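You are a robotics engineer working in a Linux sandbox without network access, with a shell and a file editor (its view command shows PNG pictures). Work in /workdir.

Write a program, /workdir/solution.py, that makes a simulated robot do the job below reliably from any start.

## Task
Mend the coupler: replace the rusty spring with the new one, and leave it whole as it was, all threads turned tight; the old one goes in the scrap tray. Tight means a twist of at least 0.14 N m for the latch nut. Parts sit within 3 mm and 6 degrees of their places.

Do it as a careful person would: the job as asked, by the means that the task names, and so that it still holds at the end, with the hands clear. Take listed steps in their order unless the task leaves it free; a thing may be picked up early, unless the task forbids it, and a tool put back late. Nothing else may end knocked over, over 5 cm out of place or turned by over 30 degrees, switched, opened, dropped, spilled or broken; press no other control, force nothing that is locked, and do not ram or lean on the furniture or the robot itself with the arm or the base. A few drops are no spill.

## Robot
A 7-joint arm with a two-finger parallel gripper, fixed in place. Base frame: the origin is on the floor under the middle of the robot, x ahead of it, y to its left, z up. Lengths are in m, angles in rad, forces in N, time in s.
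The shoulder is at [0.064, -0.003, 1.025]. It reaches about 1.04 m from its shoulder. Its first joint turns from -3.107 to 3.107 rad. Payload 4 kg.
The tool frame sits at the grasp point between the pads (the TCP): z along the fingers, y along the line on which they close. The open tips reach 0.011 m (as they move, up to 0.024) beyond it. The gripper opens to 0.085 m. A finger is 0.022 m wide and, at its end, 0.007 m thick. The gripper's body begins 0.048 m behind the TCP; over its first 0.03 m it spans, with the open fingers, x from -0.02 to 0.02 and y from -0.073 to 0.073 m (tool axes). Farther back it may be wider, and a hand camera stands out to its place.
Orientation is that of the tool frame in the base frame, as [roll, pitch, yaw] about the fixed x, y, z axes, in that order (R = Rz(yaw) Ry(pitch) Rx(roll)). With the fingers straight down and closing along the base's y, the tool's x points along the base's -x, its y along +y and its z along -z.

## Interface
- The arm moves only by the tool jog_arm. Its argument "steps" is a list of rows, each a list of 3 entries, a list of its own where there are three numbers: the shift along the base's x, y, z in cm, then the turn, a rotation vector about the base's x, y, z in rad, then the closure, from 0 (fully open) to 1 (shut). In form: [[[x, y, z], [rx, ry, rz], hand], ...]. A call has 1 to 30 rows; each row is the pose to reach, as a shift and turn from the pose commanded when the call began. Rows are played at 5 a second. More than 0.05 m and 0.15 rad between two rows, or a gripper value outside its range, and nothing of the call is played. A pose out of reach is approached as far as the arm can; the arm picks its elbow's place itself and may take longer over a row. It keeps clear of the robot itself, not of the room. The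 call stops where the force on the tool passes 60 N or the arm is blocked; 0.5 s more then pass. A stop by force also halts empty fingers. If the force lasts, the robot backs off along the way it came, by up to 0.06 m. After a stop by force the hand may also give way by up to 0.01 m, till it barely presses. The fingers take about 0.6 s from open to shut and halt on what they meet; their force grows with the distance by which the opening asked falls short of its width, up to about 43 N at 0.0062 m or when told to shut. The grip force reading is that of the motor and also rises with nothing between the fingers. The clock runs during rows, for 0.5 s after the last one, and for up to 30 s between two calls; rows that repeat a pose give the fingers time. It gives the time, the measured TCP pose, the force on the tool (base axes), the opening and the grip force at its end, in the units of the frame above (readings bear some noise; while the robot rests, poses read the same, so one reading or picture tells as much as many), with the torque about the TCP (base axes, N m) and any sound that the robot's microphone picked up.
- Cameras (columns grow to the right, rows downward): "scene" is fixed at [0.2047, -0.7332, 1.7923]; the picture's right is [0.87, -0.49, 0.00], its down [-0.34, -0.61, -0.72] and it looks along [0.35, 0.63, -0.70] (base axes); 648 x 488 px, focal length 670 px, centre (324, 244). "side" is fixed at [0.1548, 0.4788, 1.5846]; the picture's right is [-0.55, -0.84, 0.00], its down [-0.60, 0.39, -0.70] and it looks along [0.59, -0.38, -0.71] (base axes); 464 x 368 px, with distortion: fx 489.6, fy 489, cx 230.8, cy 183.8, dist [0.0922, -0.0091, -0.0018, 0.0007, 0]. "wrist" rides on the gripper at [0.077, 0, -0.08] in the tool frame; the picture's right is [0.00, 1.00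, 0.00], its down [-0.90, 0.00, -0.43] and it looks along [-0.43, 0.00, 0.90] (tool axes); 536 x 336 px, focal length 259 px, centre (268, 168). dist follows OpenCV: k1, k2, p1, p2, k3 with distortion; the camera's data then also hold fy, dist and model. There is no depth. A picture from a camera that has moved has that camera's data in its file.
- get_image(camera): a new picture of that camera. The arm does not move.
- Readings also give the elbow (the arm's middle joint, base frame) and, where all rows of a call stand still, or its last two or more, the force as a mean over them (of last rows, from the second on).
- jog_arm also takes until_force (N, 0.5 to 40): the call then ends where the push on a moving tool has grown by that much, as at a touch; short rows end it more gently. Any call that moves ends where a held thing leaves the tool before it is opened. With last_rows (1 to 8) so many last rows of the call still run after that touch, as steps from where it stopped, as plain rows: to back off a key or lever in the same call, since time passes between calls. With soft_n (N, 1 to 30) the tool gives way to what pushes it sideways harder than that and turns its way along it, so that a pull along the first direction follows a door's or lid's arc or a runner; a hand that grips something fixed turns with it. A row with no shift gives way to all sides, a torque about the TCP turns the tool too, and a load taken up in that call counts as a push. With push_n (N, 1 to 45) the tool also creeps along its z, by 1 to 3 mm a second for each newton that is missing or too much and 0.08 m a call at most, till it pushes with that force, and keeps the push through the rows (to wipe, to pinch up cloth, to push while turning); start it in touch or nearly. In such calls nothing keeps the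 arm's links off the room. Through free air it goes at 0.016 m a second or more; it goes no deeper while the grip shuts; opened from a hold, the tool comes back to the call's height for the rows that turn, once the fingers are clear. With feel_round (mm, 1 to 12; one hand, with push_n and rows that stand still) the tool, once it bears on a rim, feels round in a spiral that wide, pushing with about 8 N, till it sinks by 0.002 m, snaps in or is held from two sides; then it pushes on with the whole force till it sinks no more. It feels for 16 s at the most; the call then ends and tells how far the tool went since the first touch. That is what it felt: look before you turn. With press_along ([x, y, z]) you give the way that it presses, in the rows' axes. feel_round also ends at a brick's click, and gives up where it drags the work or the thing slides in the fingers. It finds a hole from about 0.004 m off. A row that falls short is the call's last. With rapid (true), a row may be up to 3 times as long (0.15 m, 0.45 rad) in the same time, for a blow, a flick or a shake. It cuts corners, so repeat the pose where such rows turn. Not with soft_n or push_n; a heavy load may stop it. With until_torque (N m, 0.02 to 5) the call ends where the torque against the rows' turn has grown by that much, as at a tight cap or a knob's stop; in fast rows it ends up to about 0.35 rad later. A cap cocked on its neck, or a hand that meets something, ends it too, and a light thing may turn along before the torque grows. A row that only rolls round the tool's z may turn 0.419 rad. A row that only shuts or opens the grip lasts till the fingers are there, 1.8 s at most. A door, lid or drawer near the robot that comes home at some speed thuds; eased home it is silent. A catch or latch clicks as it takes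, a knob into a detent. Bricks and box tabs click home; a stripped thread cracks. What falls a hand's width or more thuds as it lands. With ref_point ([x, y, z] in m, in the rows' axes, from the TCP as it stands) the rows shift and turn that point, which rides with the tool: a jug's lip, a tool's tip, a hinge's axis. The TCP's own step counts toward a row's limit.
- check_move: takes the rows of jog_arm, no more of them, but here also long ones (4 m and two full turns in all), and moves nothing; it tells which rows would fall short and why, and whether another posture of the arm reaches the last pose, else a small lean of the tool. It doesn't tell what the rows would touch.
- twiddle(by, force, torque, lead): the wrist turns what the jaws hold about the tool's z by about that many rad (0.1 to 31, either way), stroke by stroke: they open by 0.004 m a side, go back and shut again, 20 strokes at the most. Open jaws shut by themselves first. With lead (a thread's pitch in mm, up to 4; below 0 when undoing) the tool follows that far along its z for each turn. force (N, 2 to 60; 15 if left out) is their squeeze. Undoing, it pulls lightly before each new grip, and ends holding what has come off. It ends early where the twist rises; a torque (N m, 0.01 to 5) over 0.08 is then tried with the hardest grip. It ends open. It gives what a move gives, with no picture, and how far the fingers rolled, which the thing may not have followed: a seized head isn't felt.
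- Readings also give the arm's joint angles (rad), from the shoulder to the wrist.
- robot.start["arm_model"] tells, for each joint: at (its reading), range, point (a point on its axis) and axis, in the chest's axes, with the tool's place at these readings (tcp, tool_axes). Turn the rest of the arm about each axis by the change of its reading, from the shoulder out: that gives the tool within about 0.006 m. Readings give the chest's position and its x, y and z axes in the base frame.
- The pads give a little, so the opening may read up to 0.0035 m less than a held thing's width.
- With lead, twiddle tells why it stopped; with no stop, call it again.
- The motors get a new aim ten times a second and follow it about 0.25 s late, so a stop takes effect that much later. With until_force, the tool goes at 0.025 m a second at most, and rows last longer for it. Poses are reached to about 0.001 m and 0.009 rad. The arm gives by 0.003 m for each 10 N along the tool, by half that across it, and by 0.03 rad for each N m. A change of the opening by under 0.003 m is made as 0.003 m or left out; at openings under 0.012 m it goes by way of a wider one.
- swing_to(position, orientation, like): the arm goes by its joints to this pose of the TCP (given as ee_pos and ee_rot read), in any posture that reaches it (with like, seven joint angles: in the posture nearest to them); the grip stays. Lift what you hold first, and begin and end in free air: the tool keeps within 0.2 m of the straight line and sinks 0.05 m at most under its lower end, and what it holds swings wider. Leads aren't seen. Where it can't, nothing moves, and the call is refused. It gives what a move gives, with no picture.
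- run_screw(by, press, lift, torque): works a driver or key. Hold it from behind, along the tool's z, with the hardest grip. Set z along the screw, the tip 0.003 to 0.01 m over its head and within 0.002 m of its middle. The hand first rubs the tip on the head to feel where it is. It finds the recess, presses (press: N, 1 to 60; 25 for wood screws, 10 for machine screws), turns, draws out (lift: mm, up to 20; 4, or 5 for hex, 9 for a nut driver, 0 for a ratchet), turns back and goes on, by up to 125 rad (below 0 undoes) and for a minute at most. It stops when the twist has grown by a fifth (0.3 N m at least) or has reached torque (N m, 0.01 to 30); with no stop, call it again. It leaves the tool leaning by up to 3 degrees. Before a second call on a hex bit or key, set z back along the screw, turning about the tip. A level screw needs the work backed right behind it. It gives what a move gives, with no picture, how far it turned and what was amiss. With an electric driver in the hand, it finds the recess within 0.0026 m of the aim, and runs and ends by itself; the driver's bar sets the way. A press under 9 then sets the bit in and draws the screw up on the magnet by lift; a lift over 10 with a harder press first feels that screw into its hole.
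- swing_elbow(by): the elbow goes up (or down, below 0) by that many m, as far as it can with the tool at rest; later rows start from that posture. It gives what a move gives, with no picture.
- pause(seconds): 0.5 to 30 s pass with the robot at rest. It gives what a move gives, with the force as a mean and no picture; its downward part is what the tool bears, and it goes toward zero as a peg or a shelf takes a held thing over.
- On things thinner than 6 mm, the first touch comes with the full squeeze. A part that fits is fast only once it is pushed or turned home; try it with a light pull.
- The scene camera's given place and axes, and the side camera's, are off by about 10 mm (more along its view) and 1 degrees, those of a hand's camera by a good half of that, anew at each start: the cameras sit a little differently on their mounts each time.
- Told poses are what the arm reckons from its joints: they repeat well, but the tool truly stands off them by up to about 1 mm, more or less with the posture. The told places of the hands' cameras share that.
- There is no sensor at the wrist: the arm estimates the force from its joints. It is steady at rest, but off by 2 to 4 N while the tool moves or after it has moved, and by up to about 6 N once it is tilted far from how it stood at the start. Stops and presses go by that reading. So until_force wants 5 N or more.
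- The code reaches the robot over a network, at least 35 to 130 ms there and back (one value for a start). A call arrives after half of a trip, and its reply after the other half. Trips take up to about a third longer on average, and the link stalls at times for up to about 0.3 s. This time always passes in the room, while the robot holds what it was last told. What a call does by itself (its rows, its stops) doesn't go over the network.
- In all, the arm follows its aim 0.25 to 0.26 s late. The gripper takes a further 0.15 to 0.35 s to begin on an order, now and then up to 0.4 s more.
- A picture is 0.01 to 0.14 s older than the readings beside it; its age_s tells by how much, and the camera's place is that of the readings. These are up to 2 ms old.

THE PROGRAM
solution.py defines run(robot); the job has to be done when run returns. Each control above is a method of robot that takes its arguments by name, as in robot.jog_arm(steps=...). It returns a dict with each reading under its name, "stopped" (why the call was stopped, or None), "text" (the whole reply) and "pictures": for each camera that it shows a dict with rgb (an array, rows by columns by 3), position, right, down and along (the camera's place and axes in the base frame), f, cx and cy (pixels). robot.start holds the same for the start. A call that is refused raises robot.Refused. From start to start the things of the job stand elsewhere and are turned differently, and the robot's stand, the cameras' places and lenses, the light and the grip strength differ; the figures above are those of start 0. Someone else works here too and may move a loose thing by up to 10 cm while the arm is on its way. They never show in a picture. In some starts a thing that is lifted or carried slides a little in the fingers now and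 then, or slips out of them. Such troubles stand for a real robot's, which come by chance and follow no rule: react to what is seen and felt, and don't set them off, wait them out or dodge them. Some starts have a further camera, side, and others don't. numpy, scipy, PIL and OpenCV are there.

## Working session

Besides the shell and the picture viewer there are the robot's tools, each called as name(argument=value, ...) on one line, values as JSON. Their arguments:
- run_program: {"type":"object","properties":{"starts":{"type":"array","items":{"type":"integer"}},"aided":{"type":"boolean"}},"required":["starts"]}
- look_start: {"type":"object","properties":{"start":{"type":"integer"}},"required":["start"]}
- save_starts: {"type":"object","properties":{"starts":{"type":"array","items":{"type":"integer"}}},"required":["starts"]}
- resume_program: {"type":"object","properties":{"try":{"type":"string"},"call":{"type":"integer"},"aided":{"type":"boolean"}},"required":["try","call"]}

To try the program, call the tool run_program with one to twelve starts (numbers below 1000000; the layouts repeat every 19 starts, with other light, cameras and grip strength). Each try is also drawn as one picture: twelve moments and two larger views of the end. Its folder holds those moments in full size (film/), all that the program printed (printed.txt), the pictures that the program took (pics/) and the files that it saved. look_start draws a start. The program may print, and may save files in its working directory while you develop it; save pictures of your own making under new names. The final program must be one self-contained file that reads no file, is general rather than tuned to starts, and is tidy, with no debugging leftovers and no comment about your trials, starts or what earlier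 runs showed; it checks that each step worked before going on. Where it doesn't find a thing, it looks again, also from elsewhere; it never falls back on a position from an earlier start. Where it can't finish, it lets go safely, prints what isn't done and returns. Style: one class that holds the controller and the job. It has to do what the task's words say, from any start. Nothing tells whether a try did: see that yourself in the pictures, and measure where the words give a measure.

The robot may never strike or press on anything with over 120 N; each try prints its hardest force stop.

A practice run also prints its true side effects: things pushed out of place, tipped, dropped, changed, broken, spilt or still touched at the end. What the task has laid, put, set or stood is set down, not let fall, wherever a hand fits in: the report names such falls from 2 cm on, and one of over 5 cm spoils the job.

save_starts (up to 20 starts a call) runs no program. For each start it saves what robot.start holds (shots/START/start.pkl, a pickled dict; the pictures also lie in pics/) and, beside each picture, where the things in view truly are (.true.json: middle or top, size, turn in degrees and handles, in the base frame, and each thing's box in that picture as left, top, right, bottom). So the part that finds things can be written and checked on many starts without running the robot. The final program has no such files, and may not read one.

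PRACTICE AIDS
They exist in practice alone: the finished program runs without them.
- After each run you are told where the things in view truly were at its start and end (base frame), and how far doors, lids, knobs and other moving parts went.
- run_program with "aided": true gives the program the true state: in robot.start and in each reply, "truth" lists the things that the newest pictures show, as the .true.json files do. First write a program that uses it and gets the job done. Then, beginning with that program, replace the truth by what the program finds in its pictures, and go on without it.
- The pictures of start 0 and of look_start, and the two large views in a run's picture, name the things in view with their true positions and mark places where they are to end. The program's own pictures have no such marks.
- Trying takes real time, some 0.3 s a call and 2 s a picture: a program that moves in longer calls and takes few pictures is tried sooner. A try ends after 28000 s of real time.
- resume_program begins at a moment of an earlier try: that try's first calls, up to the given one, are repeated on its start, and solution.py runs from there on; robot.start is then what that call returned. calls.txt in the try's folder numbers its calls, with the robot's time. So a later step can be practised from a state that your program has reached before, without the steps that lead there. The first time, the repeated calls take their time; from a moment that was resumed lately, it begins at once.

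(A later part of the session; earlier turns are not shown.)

View /workdir/v/a.png

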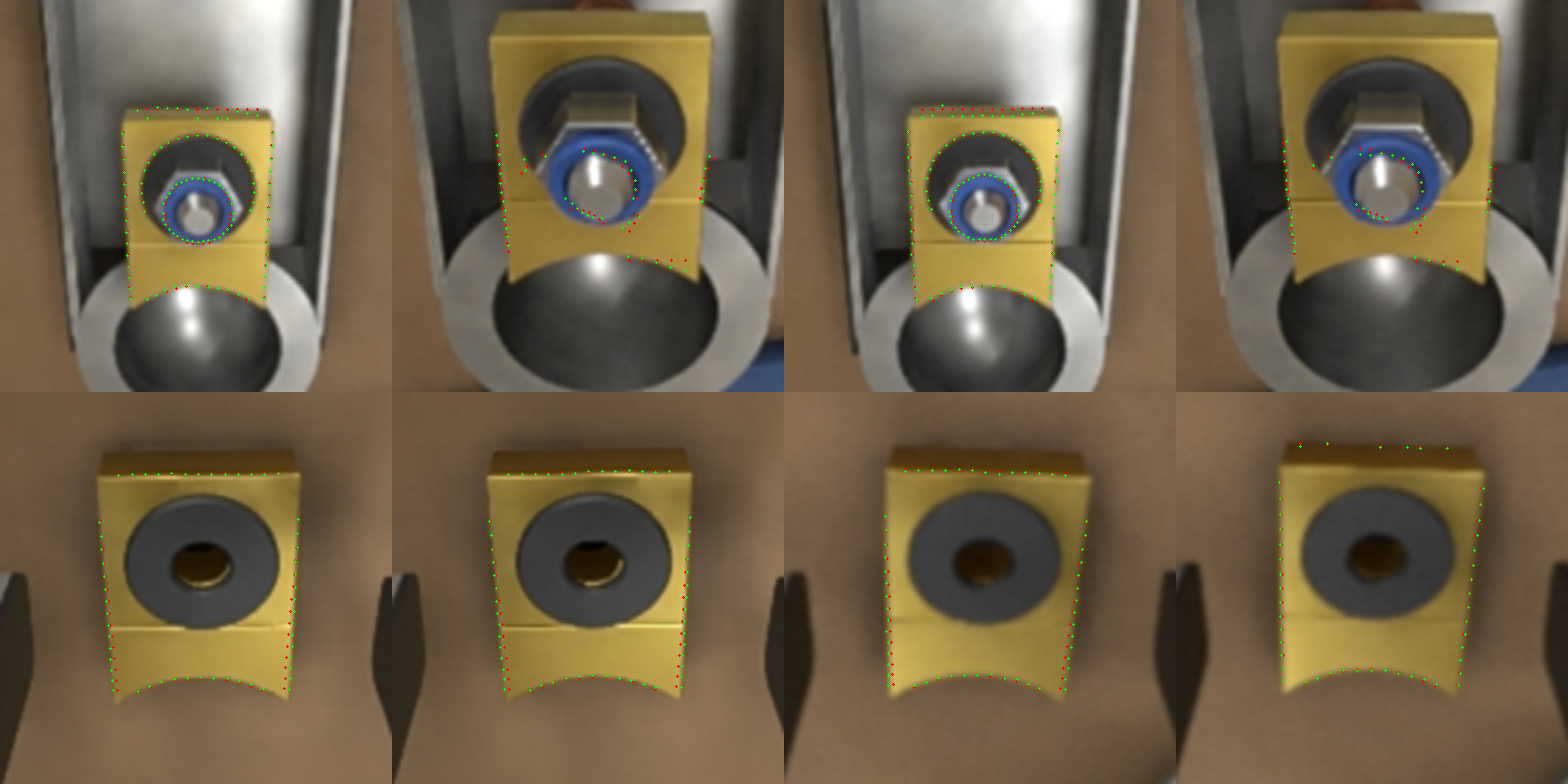

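```bash
cd /workdir && wc -l src/* dev/*.py && cat src/a_head.py && cat src/b_vision.py
```

```text
   294 src/a_head.py
   401 src/b_vision.py
   743 src/c_job.py
    84 dev/base.py
    17 dev/cs.py
    23 dev/e1.py
    30 dev/e2.py
    24 dev/e3.py
    24 dev/e4.py
    23 dev/e5.py
    55 dev/e6.py
    14 dev/ev.py
    22 dev/lib.py
    84 dev/mock.py
    18 dev/mont.py
    23 dev/t1.py
    12 dev/t10.py
     7 dev/t11.py
    27 dev/t12.py
    12 dev/t13.py
    10 dev/t14.py
    17 dev/t15.py
    35 dev/t16.py
     6 dev/t17.py
     7 dev/t18.py
    31 dev/t19.py
    32 dev/t2.py
    13 dev/t20.py
    12 dev/t21.py
    15 dev/t22.py
    30 dev/t3.py
    16 dev/t4.py
    31 dev/t5.py
     8 dev/t6.py
    13 dev/t7.py
    22 dev/t8.py
     3 dev/t9.py
    94 dev/wrap.py
    15 dev/x1.py
    19 dev/x2.py
    60 dev/x3.py
  2426 total
"""Mend the ball coupler: swap its rusty latch spring for the new one.

On the coupler's stud sit, from the bottom up: spring, clamp, washer, nut. The stud's frame has its
origin on top of the stud and its x toward the coupler's tail. A part's frame has its origin in the
middle of its hole, on its underside.
"""
import contextlib
import functools
import itertools
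import math
from types import SimpleNamespace

import cv2
import numpy as np
from scipy.ndimage import distance_transform_edt, map_coordinates
from scipy.optimize import least_squares
from scipy.spatial.transform import Rotation

MM = 0.001
UP = np.array([0.0, 0.0, 1.0])

# The arm: its shoulder, the hand's length from the wrist to the TCP, and how far the wrist may go.
SHOULDER = np.array([0.06, 0.0, 1.025])
HAND_LENGTH = 0.3095
WRIST_REACH = 0.72
FULL_OPENING = 85 * MM
FINGER_WIDTH = 22 * MM
# How far the hand may tilt about its closing line near the bench, with its camera down and up.
LEAST_TILT, MOST_TILT = -0.62, 1.0
# How far a part may slide in the fingers without being lost.
SLIDE = 10 * MM
# Fingers that shut farther than this hold no part.
LEAST_WIDTH = 11.5 * MM

# The bench's height is a first guess that a touch on the stud corrects.
BENCH_Z = 0.740
BENCH_COLOUR = np.array([137.5, 110.0, 82.0])
STUD_TOP = 117 * MM
TRAY_FLOOR, TRAY_RIM = 4 * MM, 22 * MM
# A nut that is not yet screwed on rests this far below the stud's top.
THREAD_START = -9 * MM
PITCH_MM = 1.5
TIGHT_TORQUE = 0.3

# Each part's size, where its underside sits below the stud's top, how far above its underside the fingertips grip it,
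# how wide they open for that, and the score at which a picture is taken to show it.
PARTS = {
    "old spring": SimpleNamespace(width=17.6 * MM, height=34 * MM, seat=-67 * MM, grip=18 * MM, opening=30 * MM, score=0.35),
    "new spring": SimpleNamespace(width=17.6 * MM, height=34 * MM, seat=-67 * MM, grip=18 * MM, opening=32 * MM, score=0.62),
    "clamp": SimpleNamespace(width=38 * MM, height=12 * MM, seat=-33 * MM, grip=1 * MM, opening=50 * MM, score=0.45),
    "washer": SimpleNamespace(width=30 * MM, height=3 * MM, seat=-21 * MM, grip=0.5 * MM, opening=42 * MM, score=0.6),
    "nut": SimpleNamespace(width=19 * MM, height=14 * MM, seat=-18 * MM, grip=1 * MM, opening=32 * MM, score=0.5),
}

# The coupler as boxes (lower and upper corner, mm, in the stud's frame): base plate, cup, channel floor, walls, stud.
COUPLER = np.array([[[-111, -55, -117], [146, 55, -106]], [[-96, -37, -106], [-21, 37, -35]], [[-21, -38, -106], [150, 38, -67]],
                    [[-58, -38, -67], [45, -33, -35]], [[-58, 33, -67], [45, 38, -35]],
                    [[45, -38, -67], [150, -33, -13]], [[45, 33, -67], [150, 38, -13]], [[-5, -5, -67], [5, 5, 0]]]) * MM
# Where a part can come to rest on the coupler (mm): from x, to x, half width, level. These are the cup, the channel and the base plate.
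LEDGES = np.array([[-80, -36, 22, -58], [-21, 150, 33, -67], [-111, 146, 55, -106]]) * MM


# ---------------------------------------------------------------- geometry
def wrap(angle, period=2 * math.pi):
    return (angle + period / 2) % period - period / 2


def heading(angle):
    return np.array([math.cos(angle), math.sin(angle), 0.0])


def bearing(point):
    """The direction of a point as seen from the shoulder."""
    return math.atan2(point[1] - SHOULDER[1], point[0] - SHOULDER[0])


def apart(one, other):
    """Level distance between points."""
    return np.linalg.norm((np.asarray(one) - other)[..., :2], axis=-1)


def at(point, z):
    return np.array([point[0], point[1], z])


def turn(vector):
    return Rotation.from_rotvec(vector).as_matrix()


def turn_between(start, end):
    return Rotation.from_matrix(end[:3, :3] @ start[:3, :3].T).as_rotvec()


def swing(start, end):
    """The shortest rotation vector from one unit vector to another."""
    axis = np.cross(start, end)
    size = np.linalg.norm(axis)
    return axis / size * math.atan2(size, start @ end) if size > 1e-9 else np.zeros(3)


def frame(position, axes=None):
    pose = np.eye(4)
    pose[:3, 3] = position
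    if axes is not None:
        pose[:3, :3] = axes
    return pose


def upright(position, yaw=0.0):
    return frame(position, turn(UP * yaw))


def shifted(pose, shift):
    return frame(shift) @ pose


def raised(pose, z):
    return frame(at(pose[:3, 3], z), pose[:3, :3])


def nudge(pose, step):
    """The pose after a shift and a turn (six numbers) in its own axes."""
    return pose @ frame(step[:3], turn(step[3:]))


def carry(pose, points):
    return np.asarray(points) @ pose[:3, :3].T + pose[:3, 3]


def yaw_of(pose):
    return math.atan2(pose[1, 0], pose[0, 0])


def box_corners(xs, ys, zs):
    return np.array([[x, y, z] for x in xs for y in ys for z in zs])


def circle(radius, z, count=24):
    angles = np.arange(count) * 2 * math.pi / count
    return np.stack([radius * np.cos(angles), radius * np.sin(angles), np.full(count, z)], 1)


def cylinder(radius, low, high):
    return np.vstack([circle(radius, low), circle(radius, high)])


# ---------------------------------------------------------------- the hand
def tool_pose(position, azimuth, lean=(0.0, 0.0, 0.0)):
    """Fingers down with the camera toward `azimuth`, then leant by a rotation vector."""
    c, s = math.cos(azimuth), math.sin(azimuth)
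    return frame(position, turn(lean) @ np.array([[c, s, 0.0], [s, -c, 0.0], [0.0, 0.0, -1.0]]))


def tilted(tool, tilt):
    """The tool pose turned about its closing line, so that the camera goes up."""
    return nudge(tool, [0, 0, 0, 0, tilt, 0])


def tilt_of(tool):
    return math.asin(tool[2, 0])


def azimuth_and_lean(tool):
    lean = swing(-UP, tool[:3, 2])
    return yaw_of(turn(-lean) @ tool[:3, :3]), lean


def outward_lean(position, angle):
    return np.cross(-UP, heading(bearing(position))) * angle


def wrist_of(tool):
    return tool[:3, 3] - HAND_LENGTH * tool[:3, 2]


def reachable(tool, shifts=0.0):
    return np.linalg.norm(wrist_of(tool) + shifts - SHOULDER, axis=-1) <= WRIST_REACH


def within_reach(tool):
    """The same tool pose, leant outward about the TCP as far as the arm needs."""
    for angle in np.arange(0, 1.0, 0.01):
        leant = frame(tool[:3, 3], turn(outward_lean(tool[:3, 3], angle)) @ tool[:3, :3])
        if reachable(leant):
            break
    return leant


def tip_reach(opening):
    """How far the fingertips stand beyond the TCP."""
    return MM * float(np.interp(opening / MM, [0, 15, 25, 35, 45, 60, 85], [24.5, 24.6, 24.3, 23.4, 22.2, 19.2, 11.3]))


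def finger_solids(tool, opening):
    """Boxes that enclose the fingers as the hand camera sees them."""
    half, tip = opening / 2, tip_reach(opening)
    boxes = []
    for side in (-1, 1):
        boxes.append(box_corners((-13 * MM, 13 * MM), (side * (half - MM), side * (half + 9 * MM)), (tip - 40 * MM, tip + 2 * MM)))
        boxes.append(box_corners((-15 * MM, 15 * MM), (side * half, side * (half + 18 * MM)), (tip - 50 * MM, tip - 9 * MM)))
        boxes.append(box_corners((-21 * MM, 21 * MM), (side * (half - 4 * MM), side * (half + 45 * MM)), (-70 * MM, tip - 39 * MM)))
    return [carry(tool, box) for box in boxes]


@functools.cache
def hand_points(opening):
    """Points on the fingers and their way as they shut, the gripper's body, the camera and the wrist, in the tool frame."""
    half, tip = opening / 2 / MM, tip_reach(opening) / MM
    sections = np.array([(-78, 30, 64 + 0.22 * half), (-63, 20, 58 + 0.37 * half), (-48, 20, 50 + 0.54 * half), (-33, 19, 41 + 0.7 * half),
                         (tip - 42, 15, half + 22), (tip - 26, 13, half + 16), (tip - 12, 12, half + 14), (tip, 11, half + 7)])
    points = [box_corners((60, 88), np.linspace(-45, 45, 5), (-72,)), box_corners((100, -68), (-45, 0, 45), (-97,))]
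    points += [circle(50, z, 12) for z in (-105, -150, -200, -250, -310, -350)]
    for z in np.linspace(-78, tip, 18):
        x, y = (np.interp(z, sections[:, 0], sections[:, k]) for k in (1, 2))
        ys = np.linspace(half - 5, y, 4 if z > -20 else 7)
        points.append(box_corners(np.linspace(-x, x, 5), [*ys, *-ys], (z,)))
    return np.vstack(points) * MM


# ---------------------------------------------------------------- the parts
def solid(part):
    """The corners of a part's convex hull."""
    size = PARTS[part]
    if part == "clamp":
        return box_corners((-37 * MM, 18 * MM), (-19 * MM, 19 * MM), (0, size.height))
    if part == "nut":
        return np.vstack([circle(10.97 * MM, 0, 6), circle(10.97 * MM, 10.8 * MM, 6), circle(8 * MM, size.height)])
    return cylinder(size.width / 2, 0, size.height)


def middle(part, pose):
    return carry(pose, UP * PARTS[part].height / 2)


def lowest(part, pose):
    return carry(pose, solid(part))[:, 2].min()


def highest(part, pose):
    return carry(pose, solid(part))[:, 2].max()


def resting_poses(part, place):
    """The ways in which a part can rest on a level surface, with its middle over this place."""
    ways = [(0.0, 0.0)]
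    if "spring" in part:
        ways += [(math.pi / 2, yaw) for yaw in np.arange(18) * math.pi / 18]
    if part == "nut":
        ways = [(pitch, yaw) for pitch in (0.0, math.pi) for yaw in np.arange(4) * math.pi / 12]
        ways += [(math.pi / 2, yaw) for yaw in np.arange(24) * math.pi / 12]
    poses = [frame(np.zeros(3), Rotation.from_euler("zyz", [math.pi / 2, pitch, yaw]).as_matrix()) for pitch, yaw in ways]
    return [shifted(pose, place - at(middle(part, pose), lowest(part, pose))) for pose in poses]


def opening_for(part, pose, tool):
    """The opening at which the fingers just pass a resting part."""
    across = carry(np.linalg.inv(tool) @ pose, solid(part))[:, 1]
    return min(round(2 * np.abs(across).max() + 11 * MM, 3), FULL_OPENING)


def standing(pose):
    return abs(pose[2, 2]) > 0.9


def right_way_up(part, pose):
    return pose[2, 2] > 0.9 or (standing(pose) and part not in ("nut", "clamp"))


def grip_pose(part, pose, azimuth, tilt=0.0, side=0.0):
    """The tool pose that grips a resting part, which then sits `side` along the tool's x."""
    rise = middle(part, pose)[2] - lowest(part, pose) - (PARTS[part].grip if standing(pose) else 1 * MM)
    depth = (rise - (FINGER_WIDTH / 2 + side * np.sign(tilt)) * abs(math.sin(tilt))) / math.cos(tilt)
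    return tilted(tool_pose(middle(part, pose), azimuth), tilt) @ frame([-side, 0, depth - tip_reach(PARTS[part].width)])


def placing_pose(part, hold, place, azimuth, tilt):
    """The tool pose at which a held part, or else a fingertip, meets the surface at `place`."""
    tool = tilted(tool_pose(np.zeros(3), azimuth), tilt)
    tips = carry(tool, box_corners((-FINGER_WIDTH / 2, FINGER_WIDTH / 2), (0,), (tip_reach(PARTS[part].width),)))
    return shifted(tool, place - at(middle(part, tool @ hold), min(lowest(part, tool @ hold), tips[:, 2].min())))


def righting_tilt(part, hold, tilt):
    """The tilt that gives a part, gripped at `tilt`, a quarter turn toward upright; `tilt` itself where none does."""
    turned = float(np.clip(tilt - math.copysign(math.pi / 2, tilt), LEAST_TILT, MOST_TILT))
    before, after = ((tilted(tool_pose(np.zeros(3), 0.0), angle) @ hold)[2, 2] for angle in (tilt, turned))
    gain = after - before if part == "nut" else abs(after) - abs(before)
    return turned if abs(turned - tilt) > 1.39 and gain > 0.5 else tilt


def turning_grips(part, pose, azimuths):
    """The grips, with the camera toward one of these azimuths, from which a fallen part can be turned toward upright."""
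    grips = [grip_pose(part, pose, azimuth, tilt, -math.copysign(3 * MM, tilt)) for azimuth in azimuths for tilt in (-0.57, -0.42, 0.8, 0.95)]
    return [tool for tool in grips if righting_tilt(part, np.linalg.inv(tool) @ pose, tilt_of(tool)) != tilt_of(tool)]

# ---------------------------------------------------------------- pictures
def colour_gains(picture):
    """Factors on red, green and blue that give the bench top its usual colour."""
    r, g, b = cv2.split(picture["rgb"].astype(np.float32))
    bench = (r > 1.1 * g) & (r < 1.45 * g) & (b < 0.87 * g) & (b > 0.62 * g) & (g > 40)
    return BENCH_COLOUR / np.median(picture["rgb"][bench], axis=0) if bench.mean() > 0.04 else np.ones(3)


def make_view(picture, gains):
    """A picture with its colours balanced and its lens straightened."""
    rgb = cv2.GaussianBlur((picture["rgb"] * gains).astype(np.float32), (0, 0), 0.6)
    lens = np.array([[picture["f"], 0, picture["cx"]], [0, picture.get("fy", picture["f"]), picture["cy"]], [0, 0, 1.0]])
    if np.any(picture.get("dist", 0)):
        rgb = cv2.undistort(rgb, lens, np.asarray(picture["dist"], float))
    axes = Rotation.from_matrix(np.stack([picture[k] for k in ("right", "down", "along")], 1)).as_matrix()
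    return SimpleNamespace(rgb=rgb, lens=lens, pose=frame(picture["position"], axes), hidden=np.zeros(rgb.shape[:2], np.uint8))


def project(view, points, pose=None):
    pose = view.pose if pose is None else pose
    local = (np.asarray(points) - pose[:3, 3]) @ pose[:3, :3]
    return (local / np.maximum(local[..., 2:], 1e-3) @ view.lens.T)[..., :2]


def on_level(view, pixels, z):
    """Where the rays through these pixels meet a level plane."""
    pixels = np.asarray(pixels, float)
    rays = np.concatenate([pixels, np.ones_like(pixels[..., :1])], -1) @ np.linalg.inv(view.lens).T @ view.pose[:3, :3].T
    return view.pose[:3, 3] + rays * ((z - view.pose[2, 3]) / np.minimum(rays[..., 2:], -1e-3))


def shade(view, solids):
    """Mask of the pixels that these convex solids (arrays of corners) cover."""
    mask = np.zeros(view.hidden.shape, np.uint8)
    for corners in solids:
        cv2.fillConvexPoly(mask, cv2.convexHull(np.clip(project(view, corners), -2000, 2000).round().astype(np.int32)), 1)
    return mask


def plan_view(view, image, centre, half, pixel):
    """Resample an image onto the level square round `centre`; rows run along y, columns along x."""
    steps = np.arange(-round(half / pixel), round(half / pixel) + 1) * pixel
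    xs, ys = np.meshgrid(steps, steps)
    points = centre + np.stack([xs, ys, np.zeros_like(xs)], -1)
    pixels = project(view, points).astype(np.float32)
    return cv2.remap(image.astype(np.float32), pixels, None, cv2.INTER_LINEAR), points
< truncated lines 385-477 >
...le[:, :-4] - profile[:, 4:]
    offsets = offsets[2:-2]
    best = 1 + np.argmax((fall * np.exp(-0.5 * (offsets / (reach + 1)) ** 2))[:, 1:-1], 1)
    before, peak, after = (fall[np.arange(len(best)), best + k] for k in (-1, 0, 1))
    offset = offsets[best] + 0.5 * np.clip((after - before) / (2 * np.maximum(2 * peak - before - after, 1e-3)), -1, 1)
    seen = map_coordinates(blind, probes[:, :, len(offsets) // 2 + 2], order=0, cval=1) == 0
    good = seen & (peak > 7)
    return SimpleNamespace(points=points[good], pixels=(pixels + normal * offset[:, None])[good], normals=normal[good], visible=int(seen.sum()))


def edge_errors(view, edges, pose, camera=None):
    return np.sum((project(view, carry(pose, edges.points), camera) - edges.pixels) * edges.normals, 1)


def fit_outline(view, parts, pose, spread, solids=(), reaches=(6, 3, 2)):
    """Fit a rigid stack, given as (part, height over the stack's frame) pairs, to the edges in a view.

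    `spread` is how far each of the pose's six numbers may be off. `solids` are corner arrays in the
    stack's frame that hide all parts but the nut. Returns the pose, the share of the outline that was
    found, and the edges.
    """
    images = {part: contrast(view, part) for part, _ in parts}
    spread = np.asarray(spread, float)
    step = np.zeros(6)
    for reach in reaches:
        now = nudge(pose, step * spread)
        covered = view.hidden | shade(view, [carry(now, corners) for corners in solids])
        found = []
        for part, lift in parts:
            points, along = outline(view, part, now @ frame(UP * lift))
            found.append(find_edges(view, images[part], now, points + UP * lift, along, reach, view.hidden if part == "nut" else covered))
        edges = SimpleNamespace(**{key: np.vstack([getattr(one, key) for one in found]) for key in ("points", "pixels", "normals")})
        step = least_squares(lambda x: np.append(edge_errors(view, edges, nudge(pose, x * spread)), 0.7 * x), step,
                             loss="soft_l1", f_scale=0.5, max_nfev=12).x
    pose = nudge(pose, step * spread)
    share = np.sum(np.abs(edge_errors(view, edges, pose)) < 1.0) / max(sum(one.visible for one in found), 12)
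    return pose, share, edges


# ---------------------------------------------------------------- finding things
def blobs(mask, points, smallest, largest):
    """Middles and masks of the patches of a plan view whose area lies in a range."""
    cell = (points[0, 1, 0] - points[0, 0, 0]) ** 2
    count, labels, stats, _ = cv2.connectedComponentsWithStats(mask.astype(np.uint8))
    return [(points[labels == k].mean(0), labels == k) for k in range(1, count) if smallest < stats[k, cv2.CC_STAT_AREA] * cell < largest]


def coupler_candidates(view, bench_z):
    """Brass patches of the clamp's size that lie amid steel, with bench top farther round; best first."""
    centre = np.array([0.2, 0.0, bench_z + STUD_TOP + PARTS["washer"].seat])
    brass, points = plan_view(view, tint(view, "brass"), centre, 0.9, 3 * MM)
    grey, bench = (plan_view(view, tint(view, name), centre, 0.9, 3 * MM)[0] for name in ("grey", "bench"))
    ranked = []
    for place, patch in blobs(closed(brass) > 0.5, points, 400e-6, 4500e-6):
        away = np.linalg.norm(points - place, axis=2)
        area = brass[patch].sum() * (3 * MM) ** 2
        ranked.append((min(area / 1200e-6, 1) * grey[(away > 0.03) & (away < 0.05)].mean() * bench[(away > 0.09) & (away < 0.14)].mean(), place))
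    return [place for score, place in sorted(ranked, key=lambda item: -item[0]) if score > 0.02]


def match_clamp(view, centre, half):
    """The upright clamp's likeliest pose in a square, and a score up to 1."""
    pixel = 1.5 * MM
    brass, points = plan_view(view, tint(view, "brass"), centre + UP * PARTS["clamp"].height, half, pixel)
    xs, ys = np.meshgrid(*[np.arange(-34, 35) * pixel / MM] * 2)
    best = (-1.0, None)
    for yaw in np.arange(48) * math.pi / 24:
        x, y = xs * math.cos(yaw) + ys * math.sin(yaw), ys * math.cos(yaw) - xs * math.sin(yaw)
        body = (x < 18) & (x > -37) & (abs(y) < 19) & (np.hypot(x + 54, y) > 24.7)
        face = body & (np.hypot(x, y) > 15)
        rim = (~body & (x < 28) & (x > -45) & (abs(y) < 27)) | (np.hypot(x, y) < 13)
        score = cv2.filter2D(brass, -1, (face / face.sum() - rim / rim.sum()).astype(np.float32), borderType=cv2.BORDER_CONSTANT)
        peak = np.unravel_index(np.argmax(score), score.shape)
        if score[peak] > best[0]:
            best = (float(score[peak]), upright(at(points[peak], centre[2]), yaw))
    return best[1], best[0]


def find_stack(view, guess, half):
    """The assembled latch's pose and edges in a square round a guess of the clamp's place, or None."""
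    pose, score = match_clamp(view, guess, half)
    pose, share, edges = fit_outline(view, STACK, pose, [5 * MM, 5 * MM, 5 * MM, 0.02, 0.02, 0.15], STACK_SOLIDS)
    return SimpleNamespace(pose=pose, edges=edges) if score > 0.45 and share > 0.6 else None


def find_tray(view, bench_z):
    """Middle, yaw and half sides of the red tray's rim, or None where it isn't seen whole."""
    for contour in cv2.findContours((tint(view, "red") > 0.5).astype(np.uint8), cv2.RETR_EXTERNAL, cv2.CHAIN_APPROX_SIMPLE)[0]:
        centre, sides, angle = cv2.minAreaRect(on_level(view, contour[:, 0], bench_z + TRAY_RIM)[:, :2].astype(np.float32))
        if 0.115 < min(sides) < 0.145 and 0.145 < max(sides) < 0.18:
            return SimpleNamespace(pose=upright(at(centre, bench_z + TRAY_FLOOR), math.radians(angle)), half=np.array(sides) / 2)
    return None


def pixels_per_metre(view, point):
    return view.lens[0, 0] / max((point - view.pose[:3, 3]) @ view.pose[:3, 2], 0.05)


def edge_field(rgb):
    """The edges of a picture as cosine and sine of twice their angle, and as a strength that levels off at 1."""
    gx, gy = (cv2.Sobel(rgb, cv2.CV_32F, *order) / 8 for order in ((1, 0), (0, 1)))
    xx, yy, xy = (gx * gx).mean(2), (gy * gy).mean(2), (gx * gy).mean(2)
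    return np.dstack([xx - yy, 2 * xy, xx + yy]) / (xx + yy + (1.5 + 0.025 * rgb.mean(2)) ** 2)[..., None]


def cues(view, part, steel, scale):
    """The layers in which a part is matched, and a map of where to try that; `steel` masks the coupler."""
    edges = edge_field(view.rgb) * (view.hidden == 0)[..., None]
    mean = cv2.GaussianBlur(edges, (0, 0), 6 * MM * scale)
    knotty = mean[..., 2] - np.hypot(mean[..., 0], mean[..., 1])
    if part in ("nut", "washer"):
        return np.dstack([edges[..., :2], tint(view, "blue"), tint(view, "grey") * (steel == 0)]), knotty
    if part == "new spring":
        green = view.rgb[..., 1]
        rough = cv2.morphologyEx(green, cv2.MORPH_GRADIENT, np.ones((3, 3))) / (cv2.blur(green, (5, 5)) + 20)
        coloured = cv2.dilate(np.maximum(tint(view, "rust"), tint(view, "brass")), np.ones((3, 3)))
        rough = np.clip((rough - 0.1) / 0.15, 0, 1) * (view.hidden == 0)
        layer = np.where(steel > 0, rough * (1 - coloured), np.sqrt(rough * closed(tint(view, "grey"))))
    else:
        layer = tint(view, "rust" if part == "old spring" else "brass")
    size = 2 * round(1.6 * MM * scale) + 1
    layer = cv2.morphologyEx(layer.astype(np.float32), cv2.MORPH_CLOSE, np.ones((size, size)))
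    return layer[..., None], np.minimum(cv2.GaussianBlur(layer, (0, 0), 6 * MM * scale), knotty)


def template(view, part, pose, corner, size):
    """Weights on the layers of `cues` for a part at this pose, in a square of the picture, and the score without any cue."""
    canvas = np.zeros((size, size, 3), np.uint8)

    def fill(points, colour):
        pixels = cv2.convexHull((16 * (project(view, carry(pose, points)) - corner)).round().astype(np.int32))
        cv2.fillConvexPoly(canvas, pixels, colour, cv2.LINE_AA, 4)

    fill(solid(part), (255, 255, 255))
    inside = canvas[..., 0] > 200
    away = distance_transform_edt(~inside) / pixels_per_metre(view, pose[:3, 3])
    ring = (away > MM) & (away < 7 * MM)
    ring = ring / max(ring.sum(), 1)
    if "spring" in part:
        return (inside / max(inside.sum(), 1) - ring)[..., None], 0.0
    eye = carry(np.linalg.inv(pose), view.pose[:3, 3])
    height = PARTS[part].height
    if part == "nut":
        canvas[:] = 0
        hexagon, collar = solid(part)[:12], cylinder(8 * MM, 10.8 * MM, height)
        fill(collar, (0, 0, 255))
        fill(hexagon, (255, 255, 255))
        for k in range(6):
            if eye @ heading((k + 0.5) * math.pi / 3) > 9.5 * MM:
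                fill(hexagon[[k, (k + 1) % 6, k + 6, (k + 1) % 6 + 6]], (60 + 50 * (k % 3),) * 3)
        if eye[2] > 10.8 * MM:
            fill(collar, (0, 0, 255))
    if not 0 < eye[2] < height:
        fill(circle(5.7 * MM, height * (eye[2] > 0)), (0, 0, 0))
    picture = cv2.GaussianBlur(canvas.astype(np.float32), (0, 0), 0.6)
    edges = edge_field(picture / 8)
    blue = (picture[..., 2] - picture[..., 0]) / 255
    weight = 0.8 / max(inside.sum(), 1)
    return np.dstack([1.4 * edges[..., :2] / max(edges[..., 2].sum(), 1), weight * (3 * blue - inside), -0.6 * ring]), -weight * blue.sum()


def coiled(view, pose):
    """How well the edges on a spring at this pose run round its axis, from -1 to 1."""
    rings = np.vstack([circle(8 * MM, z) for z in np.linspace(3 * MM, 31 * MM, 15)])
    eye = carry(np.linalg.inv(pose), view.pose[:3, 3])[:2]
    rings = rings[rings[:, :2] @ eye > 4 * MM * np.linalg.norm(eye)]
    pixels = project(view, carry(pose, rings))
    angle = 2 * np.arctan2(*(project(view, carry(pose, rings @ turn(UP * 0.01))) - pixels).T[::-1])
    cosine, sine = (map_coordinates(layer, pixels.T[::-1], order=1) for layer in cv2.split(edge_field(view.rgb))[:2])
    return -float(np.mean(cosine * np.cos(angle) + sine * np.sin(angle)))


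def match(view, layers, part, poses, reach):
    """Of these poses, each slid on its level by up to `reach`, the one that suits the layers best, and a score up to about 1."""
    centre = middle(part, poses[0])
    if part == "clamp":
        return match_clamp(view, at(centre, poses[0][2, 3]), 0.06 + reach)
    scale = pixels_per_metre(view, centre)
    half, margin = math.ceil(0.032 * scale), math.ceil(reach * scale)
    corner = project(view, centre).round() - half
    size = 2 * (half + margin) + 1
    window = cv2.warpAffine(layers.astype(np.float32), np.hstack([np.eye(2), margin - corner[:, None]]), (size, size))
    best = (-math.inf, None)
    for pose in poses:
        weights, base = template(view, part, pose, corner, 2 * half + 1)
        _, score, _, shift = cv2.minMaxLoc(cv2.matchTemplate(window, weights.astype(np.float32), cv2.TM_CCORR))
        place = middle(part, pose)
        found = shifted(pose, on_level(view, project(view, place) + shift - margin, place[2]) - place)
        best = max(best, (score + base, found), key=lambda item: item[0])
    return best[1], best[0] + (0.5 * coiled(view, best[1]) if part == "new spring" else 0.0)


def find_on_stud(view, part, seat):
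    """The pose of a part that a view shows on the stud, at or near its seat, or None."""
    if "spring" in part:
        layers, _ = cues(view, part, np.ones_like(view.hidden), pixels_per_metre(view, seat[:3, 3]))
        return seat if match(view, layers, part, [seat], 2 * MM)[1] > PARTS[part].score - 0.1 else None
    guesses = [shifted(seat, UP * lift * MM) for lift in ((0, 5, 10) if part == "nut" else (0,))]
    if part == "clamp":
        guesses = [seat, match_clamp(view, seat[:3, 3], 0.06)[0]]
    spread = [2 * MM, 2 * MM, 3 * MM if part == "nut" else 0.5 * MM, 0.02, 0.02, 0.1]
    if part == "nut":
        spread[:2] = 0.3 * MM, 0.3 * MM
    pose, share, _ = max((fit_outline(view, [(part, 0)], guess, spread) for guess in guesses), key=lambda fit: fit[1])
    return upright(at(seat[:3, 3], pose[2, 3]), yaw_of(pose)) if share > 0.5 and apart(pose[:3, 3], seat[:3, 3]) < 5 * MM else None


def peaks(image, spacing, least):
    """Pixels at which an image is highest within `spacing` pixels, highest first."""
    size = 2 * int(spacing) + 1
    rows, columns = np.nonzero((image >= cv2.dilate(image, np.ones((size, size)))) & (image > least))
    return np.column_stack([columns, rows])[np.argsort(-image[rows, columns])]


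# ---------------------------------------------------------------- hand camera calibration
def pad_outline(opening):
    """The inner and rear edges of the two grey fingertips, in the tool frame, and their directions."""
    rear = tip_reach(opening) - 38.8 * MM
    points, along = [], []
    for side in (-1, 1):
        points += [[11 * MM, side * (opening / 2 + 2 * MM), rear + z * MM] for z in np.linspace(4, 34, 12)]
        points += [[11 * MM, side * (opening / 2 + y * MM), rear] for y in np.linspace(3.2, 6.2, 5)]
        along += [[0, 0, -side]] * 12 + [[0, 1, 0]] * 5
    return np.array(points), np.array(along, float)


def find_pads(views):
    """Edges of the open fingertips in each view, after a search over the camera's shift on its mount."""
    points, along = pad_outline(views[0].opening)
    inward = np.where(along[:, 1:2] > 0, [0, 0, 1], np.sign(points[:, 1:2]) * [0, 1, 0]) * 1.4 * MM
    shifts = np.stack(np.meshgrid(*[np.arange(-20, 21) * MM] * 3), -1).reshape(-1, 1, 3)
    score = np.inf
    for view in views:
        grey, dark = (map_coordinates(view.rgb[..., 1], project(view, carry(view.tool, points + way * inward - shifts), view.told).T[::-1],
                                      order=0, mode="nearest").T for way in (1, -1))
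        score = np.minimum(score, np.clip((grey - dark) / (grey + dark + 10), -0.1, 0.25) * (dark < 80))
    shift = shifts[np.argmax(score.mean(1)), 0]
    found = []
    for view in views:
        moved = SimpleNamespace(lens=view.lens, pose=frame(view.told[:3, 3] + view.tool[:3, :3] @ shift, view.told[:3, :3]))
        found.append(find_edges(moved, 2 * view.rgb[..., 1], view.tool, points, along, 4, 0 * view.hidden))
    return found


def calibrate(views, stack_edges, stack, height_spread):
    """The camera's error on its mount, the stack's pose and the misfit in pixels, from views in like postures."""
    pads = find_pads(views)
    scale = np.array([MM] * 3 + [0.01] * 3)

    def misfit(x):
        pose = upright(stack[:3, 3] + x[6:9] * MM, yaw_of(stack) + x[9] * 0.01)
        rows = []
        for view, on_stack, on_pads in zip(views, stack_edges, pads):
            camera = nudge(view.told, x[:6] * scale)
            rows += [edge_errors(view, on_stack, pose, camera), edge_errors(view, on_pads, view.tool, camera)]
        return np.concatenate(rows + [x[:3] / 12, x[3:6] / 1.2, x[8:9] * MM / height_spread])

    fit = least_squares(misfit, np.zeros(10), loss="soft_l1", f_scale=0.5)
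    pose = upright(stack[:3, 3] + fit.x[6:9] * MM, yaw_of(stack) + fit.x[9] * 0.01)
    enough = min(len(edges.points) for edges in pads) >= 20
    return fit.x[:6] * scale, pose, float(np.percentile(np.abs(fit.fun), 75)) if enough else math.inf
```

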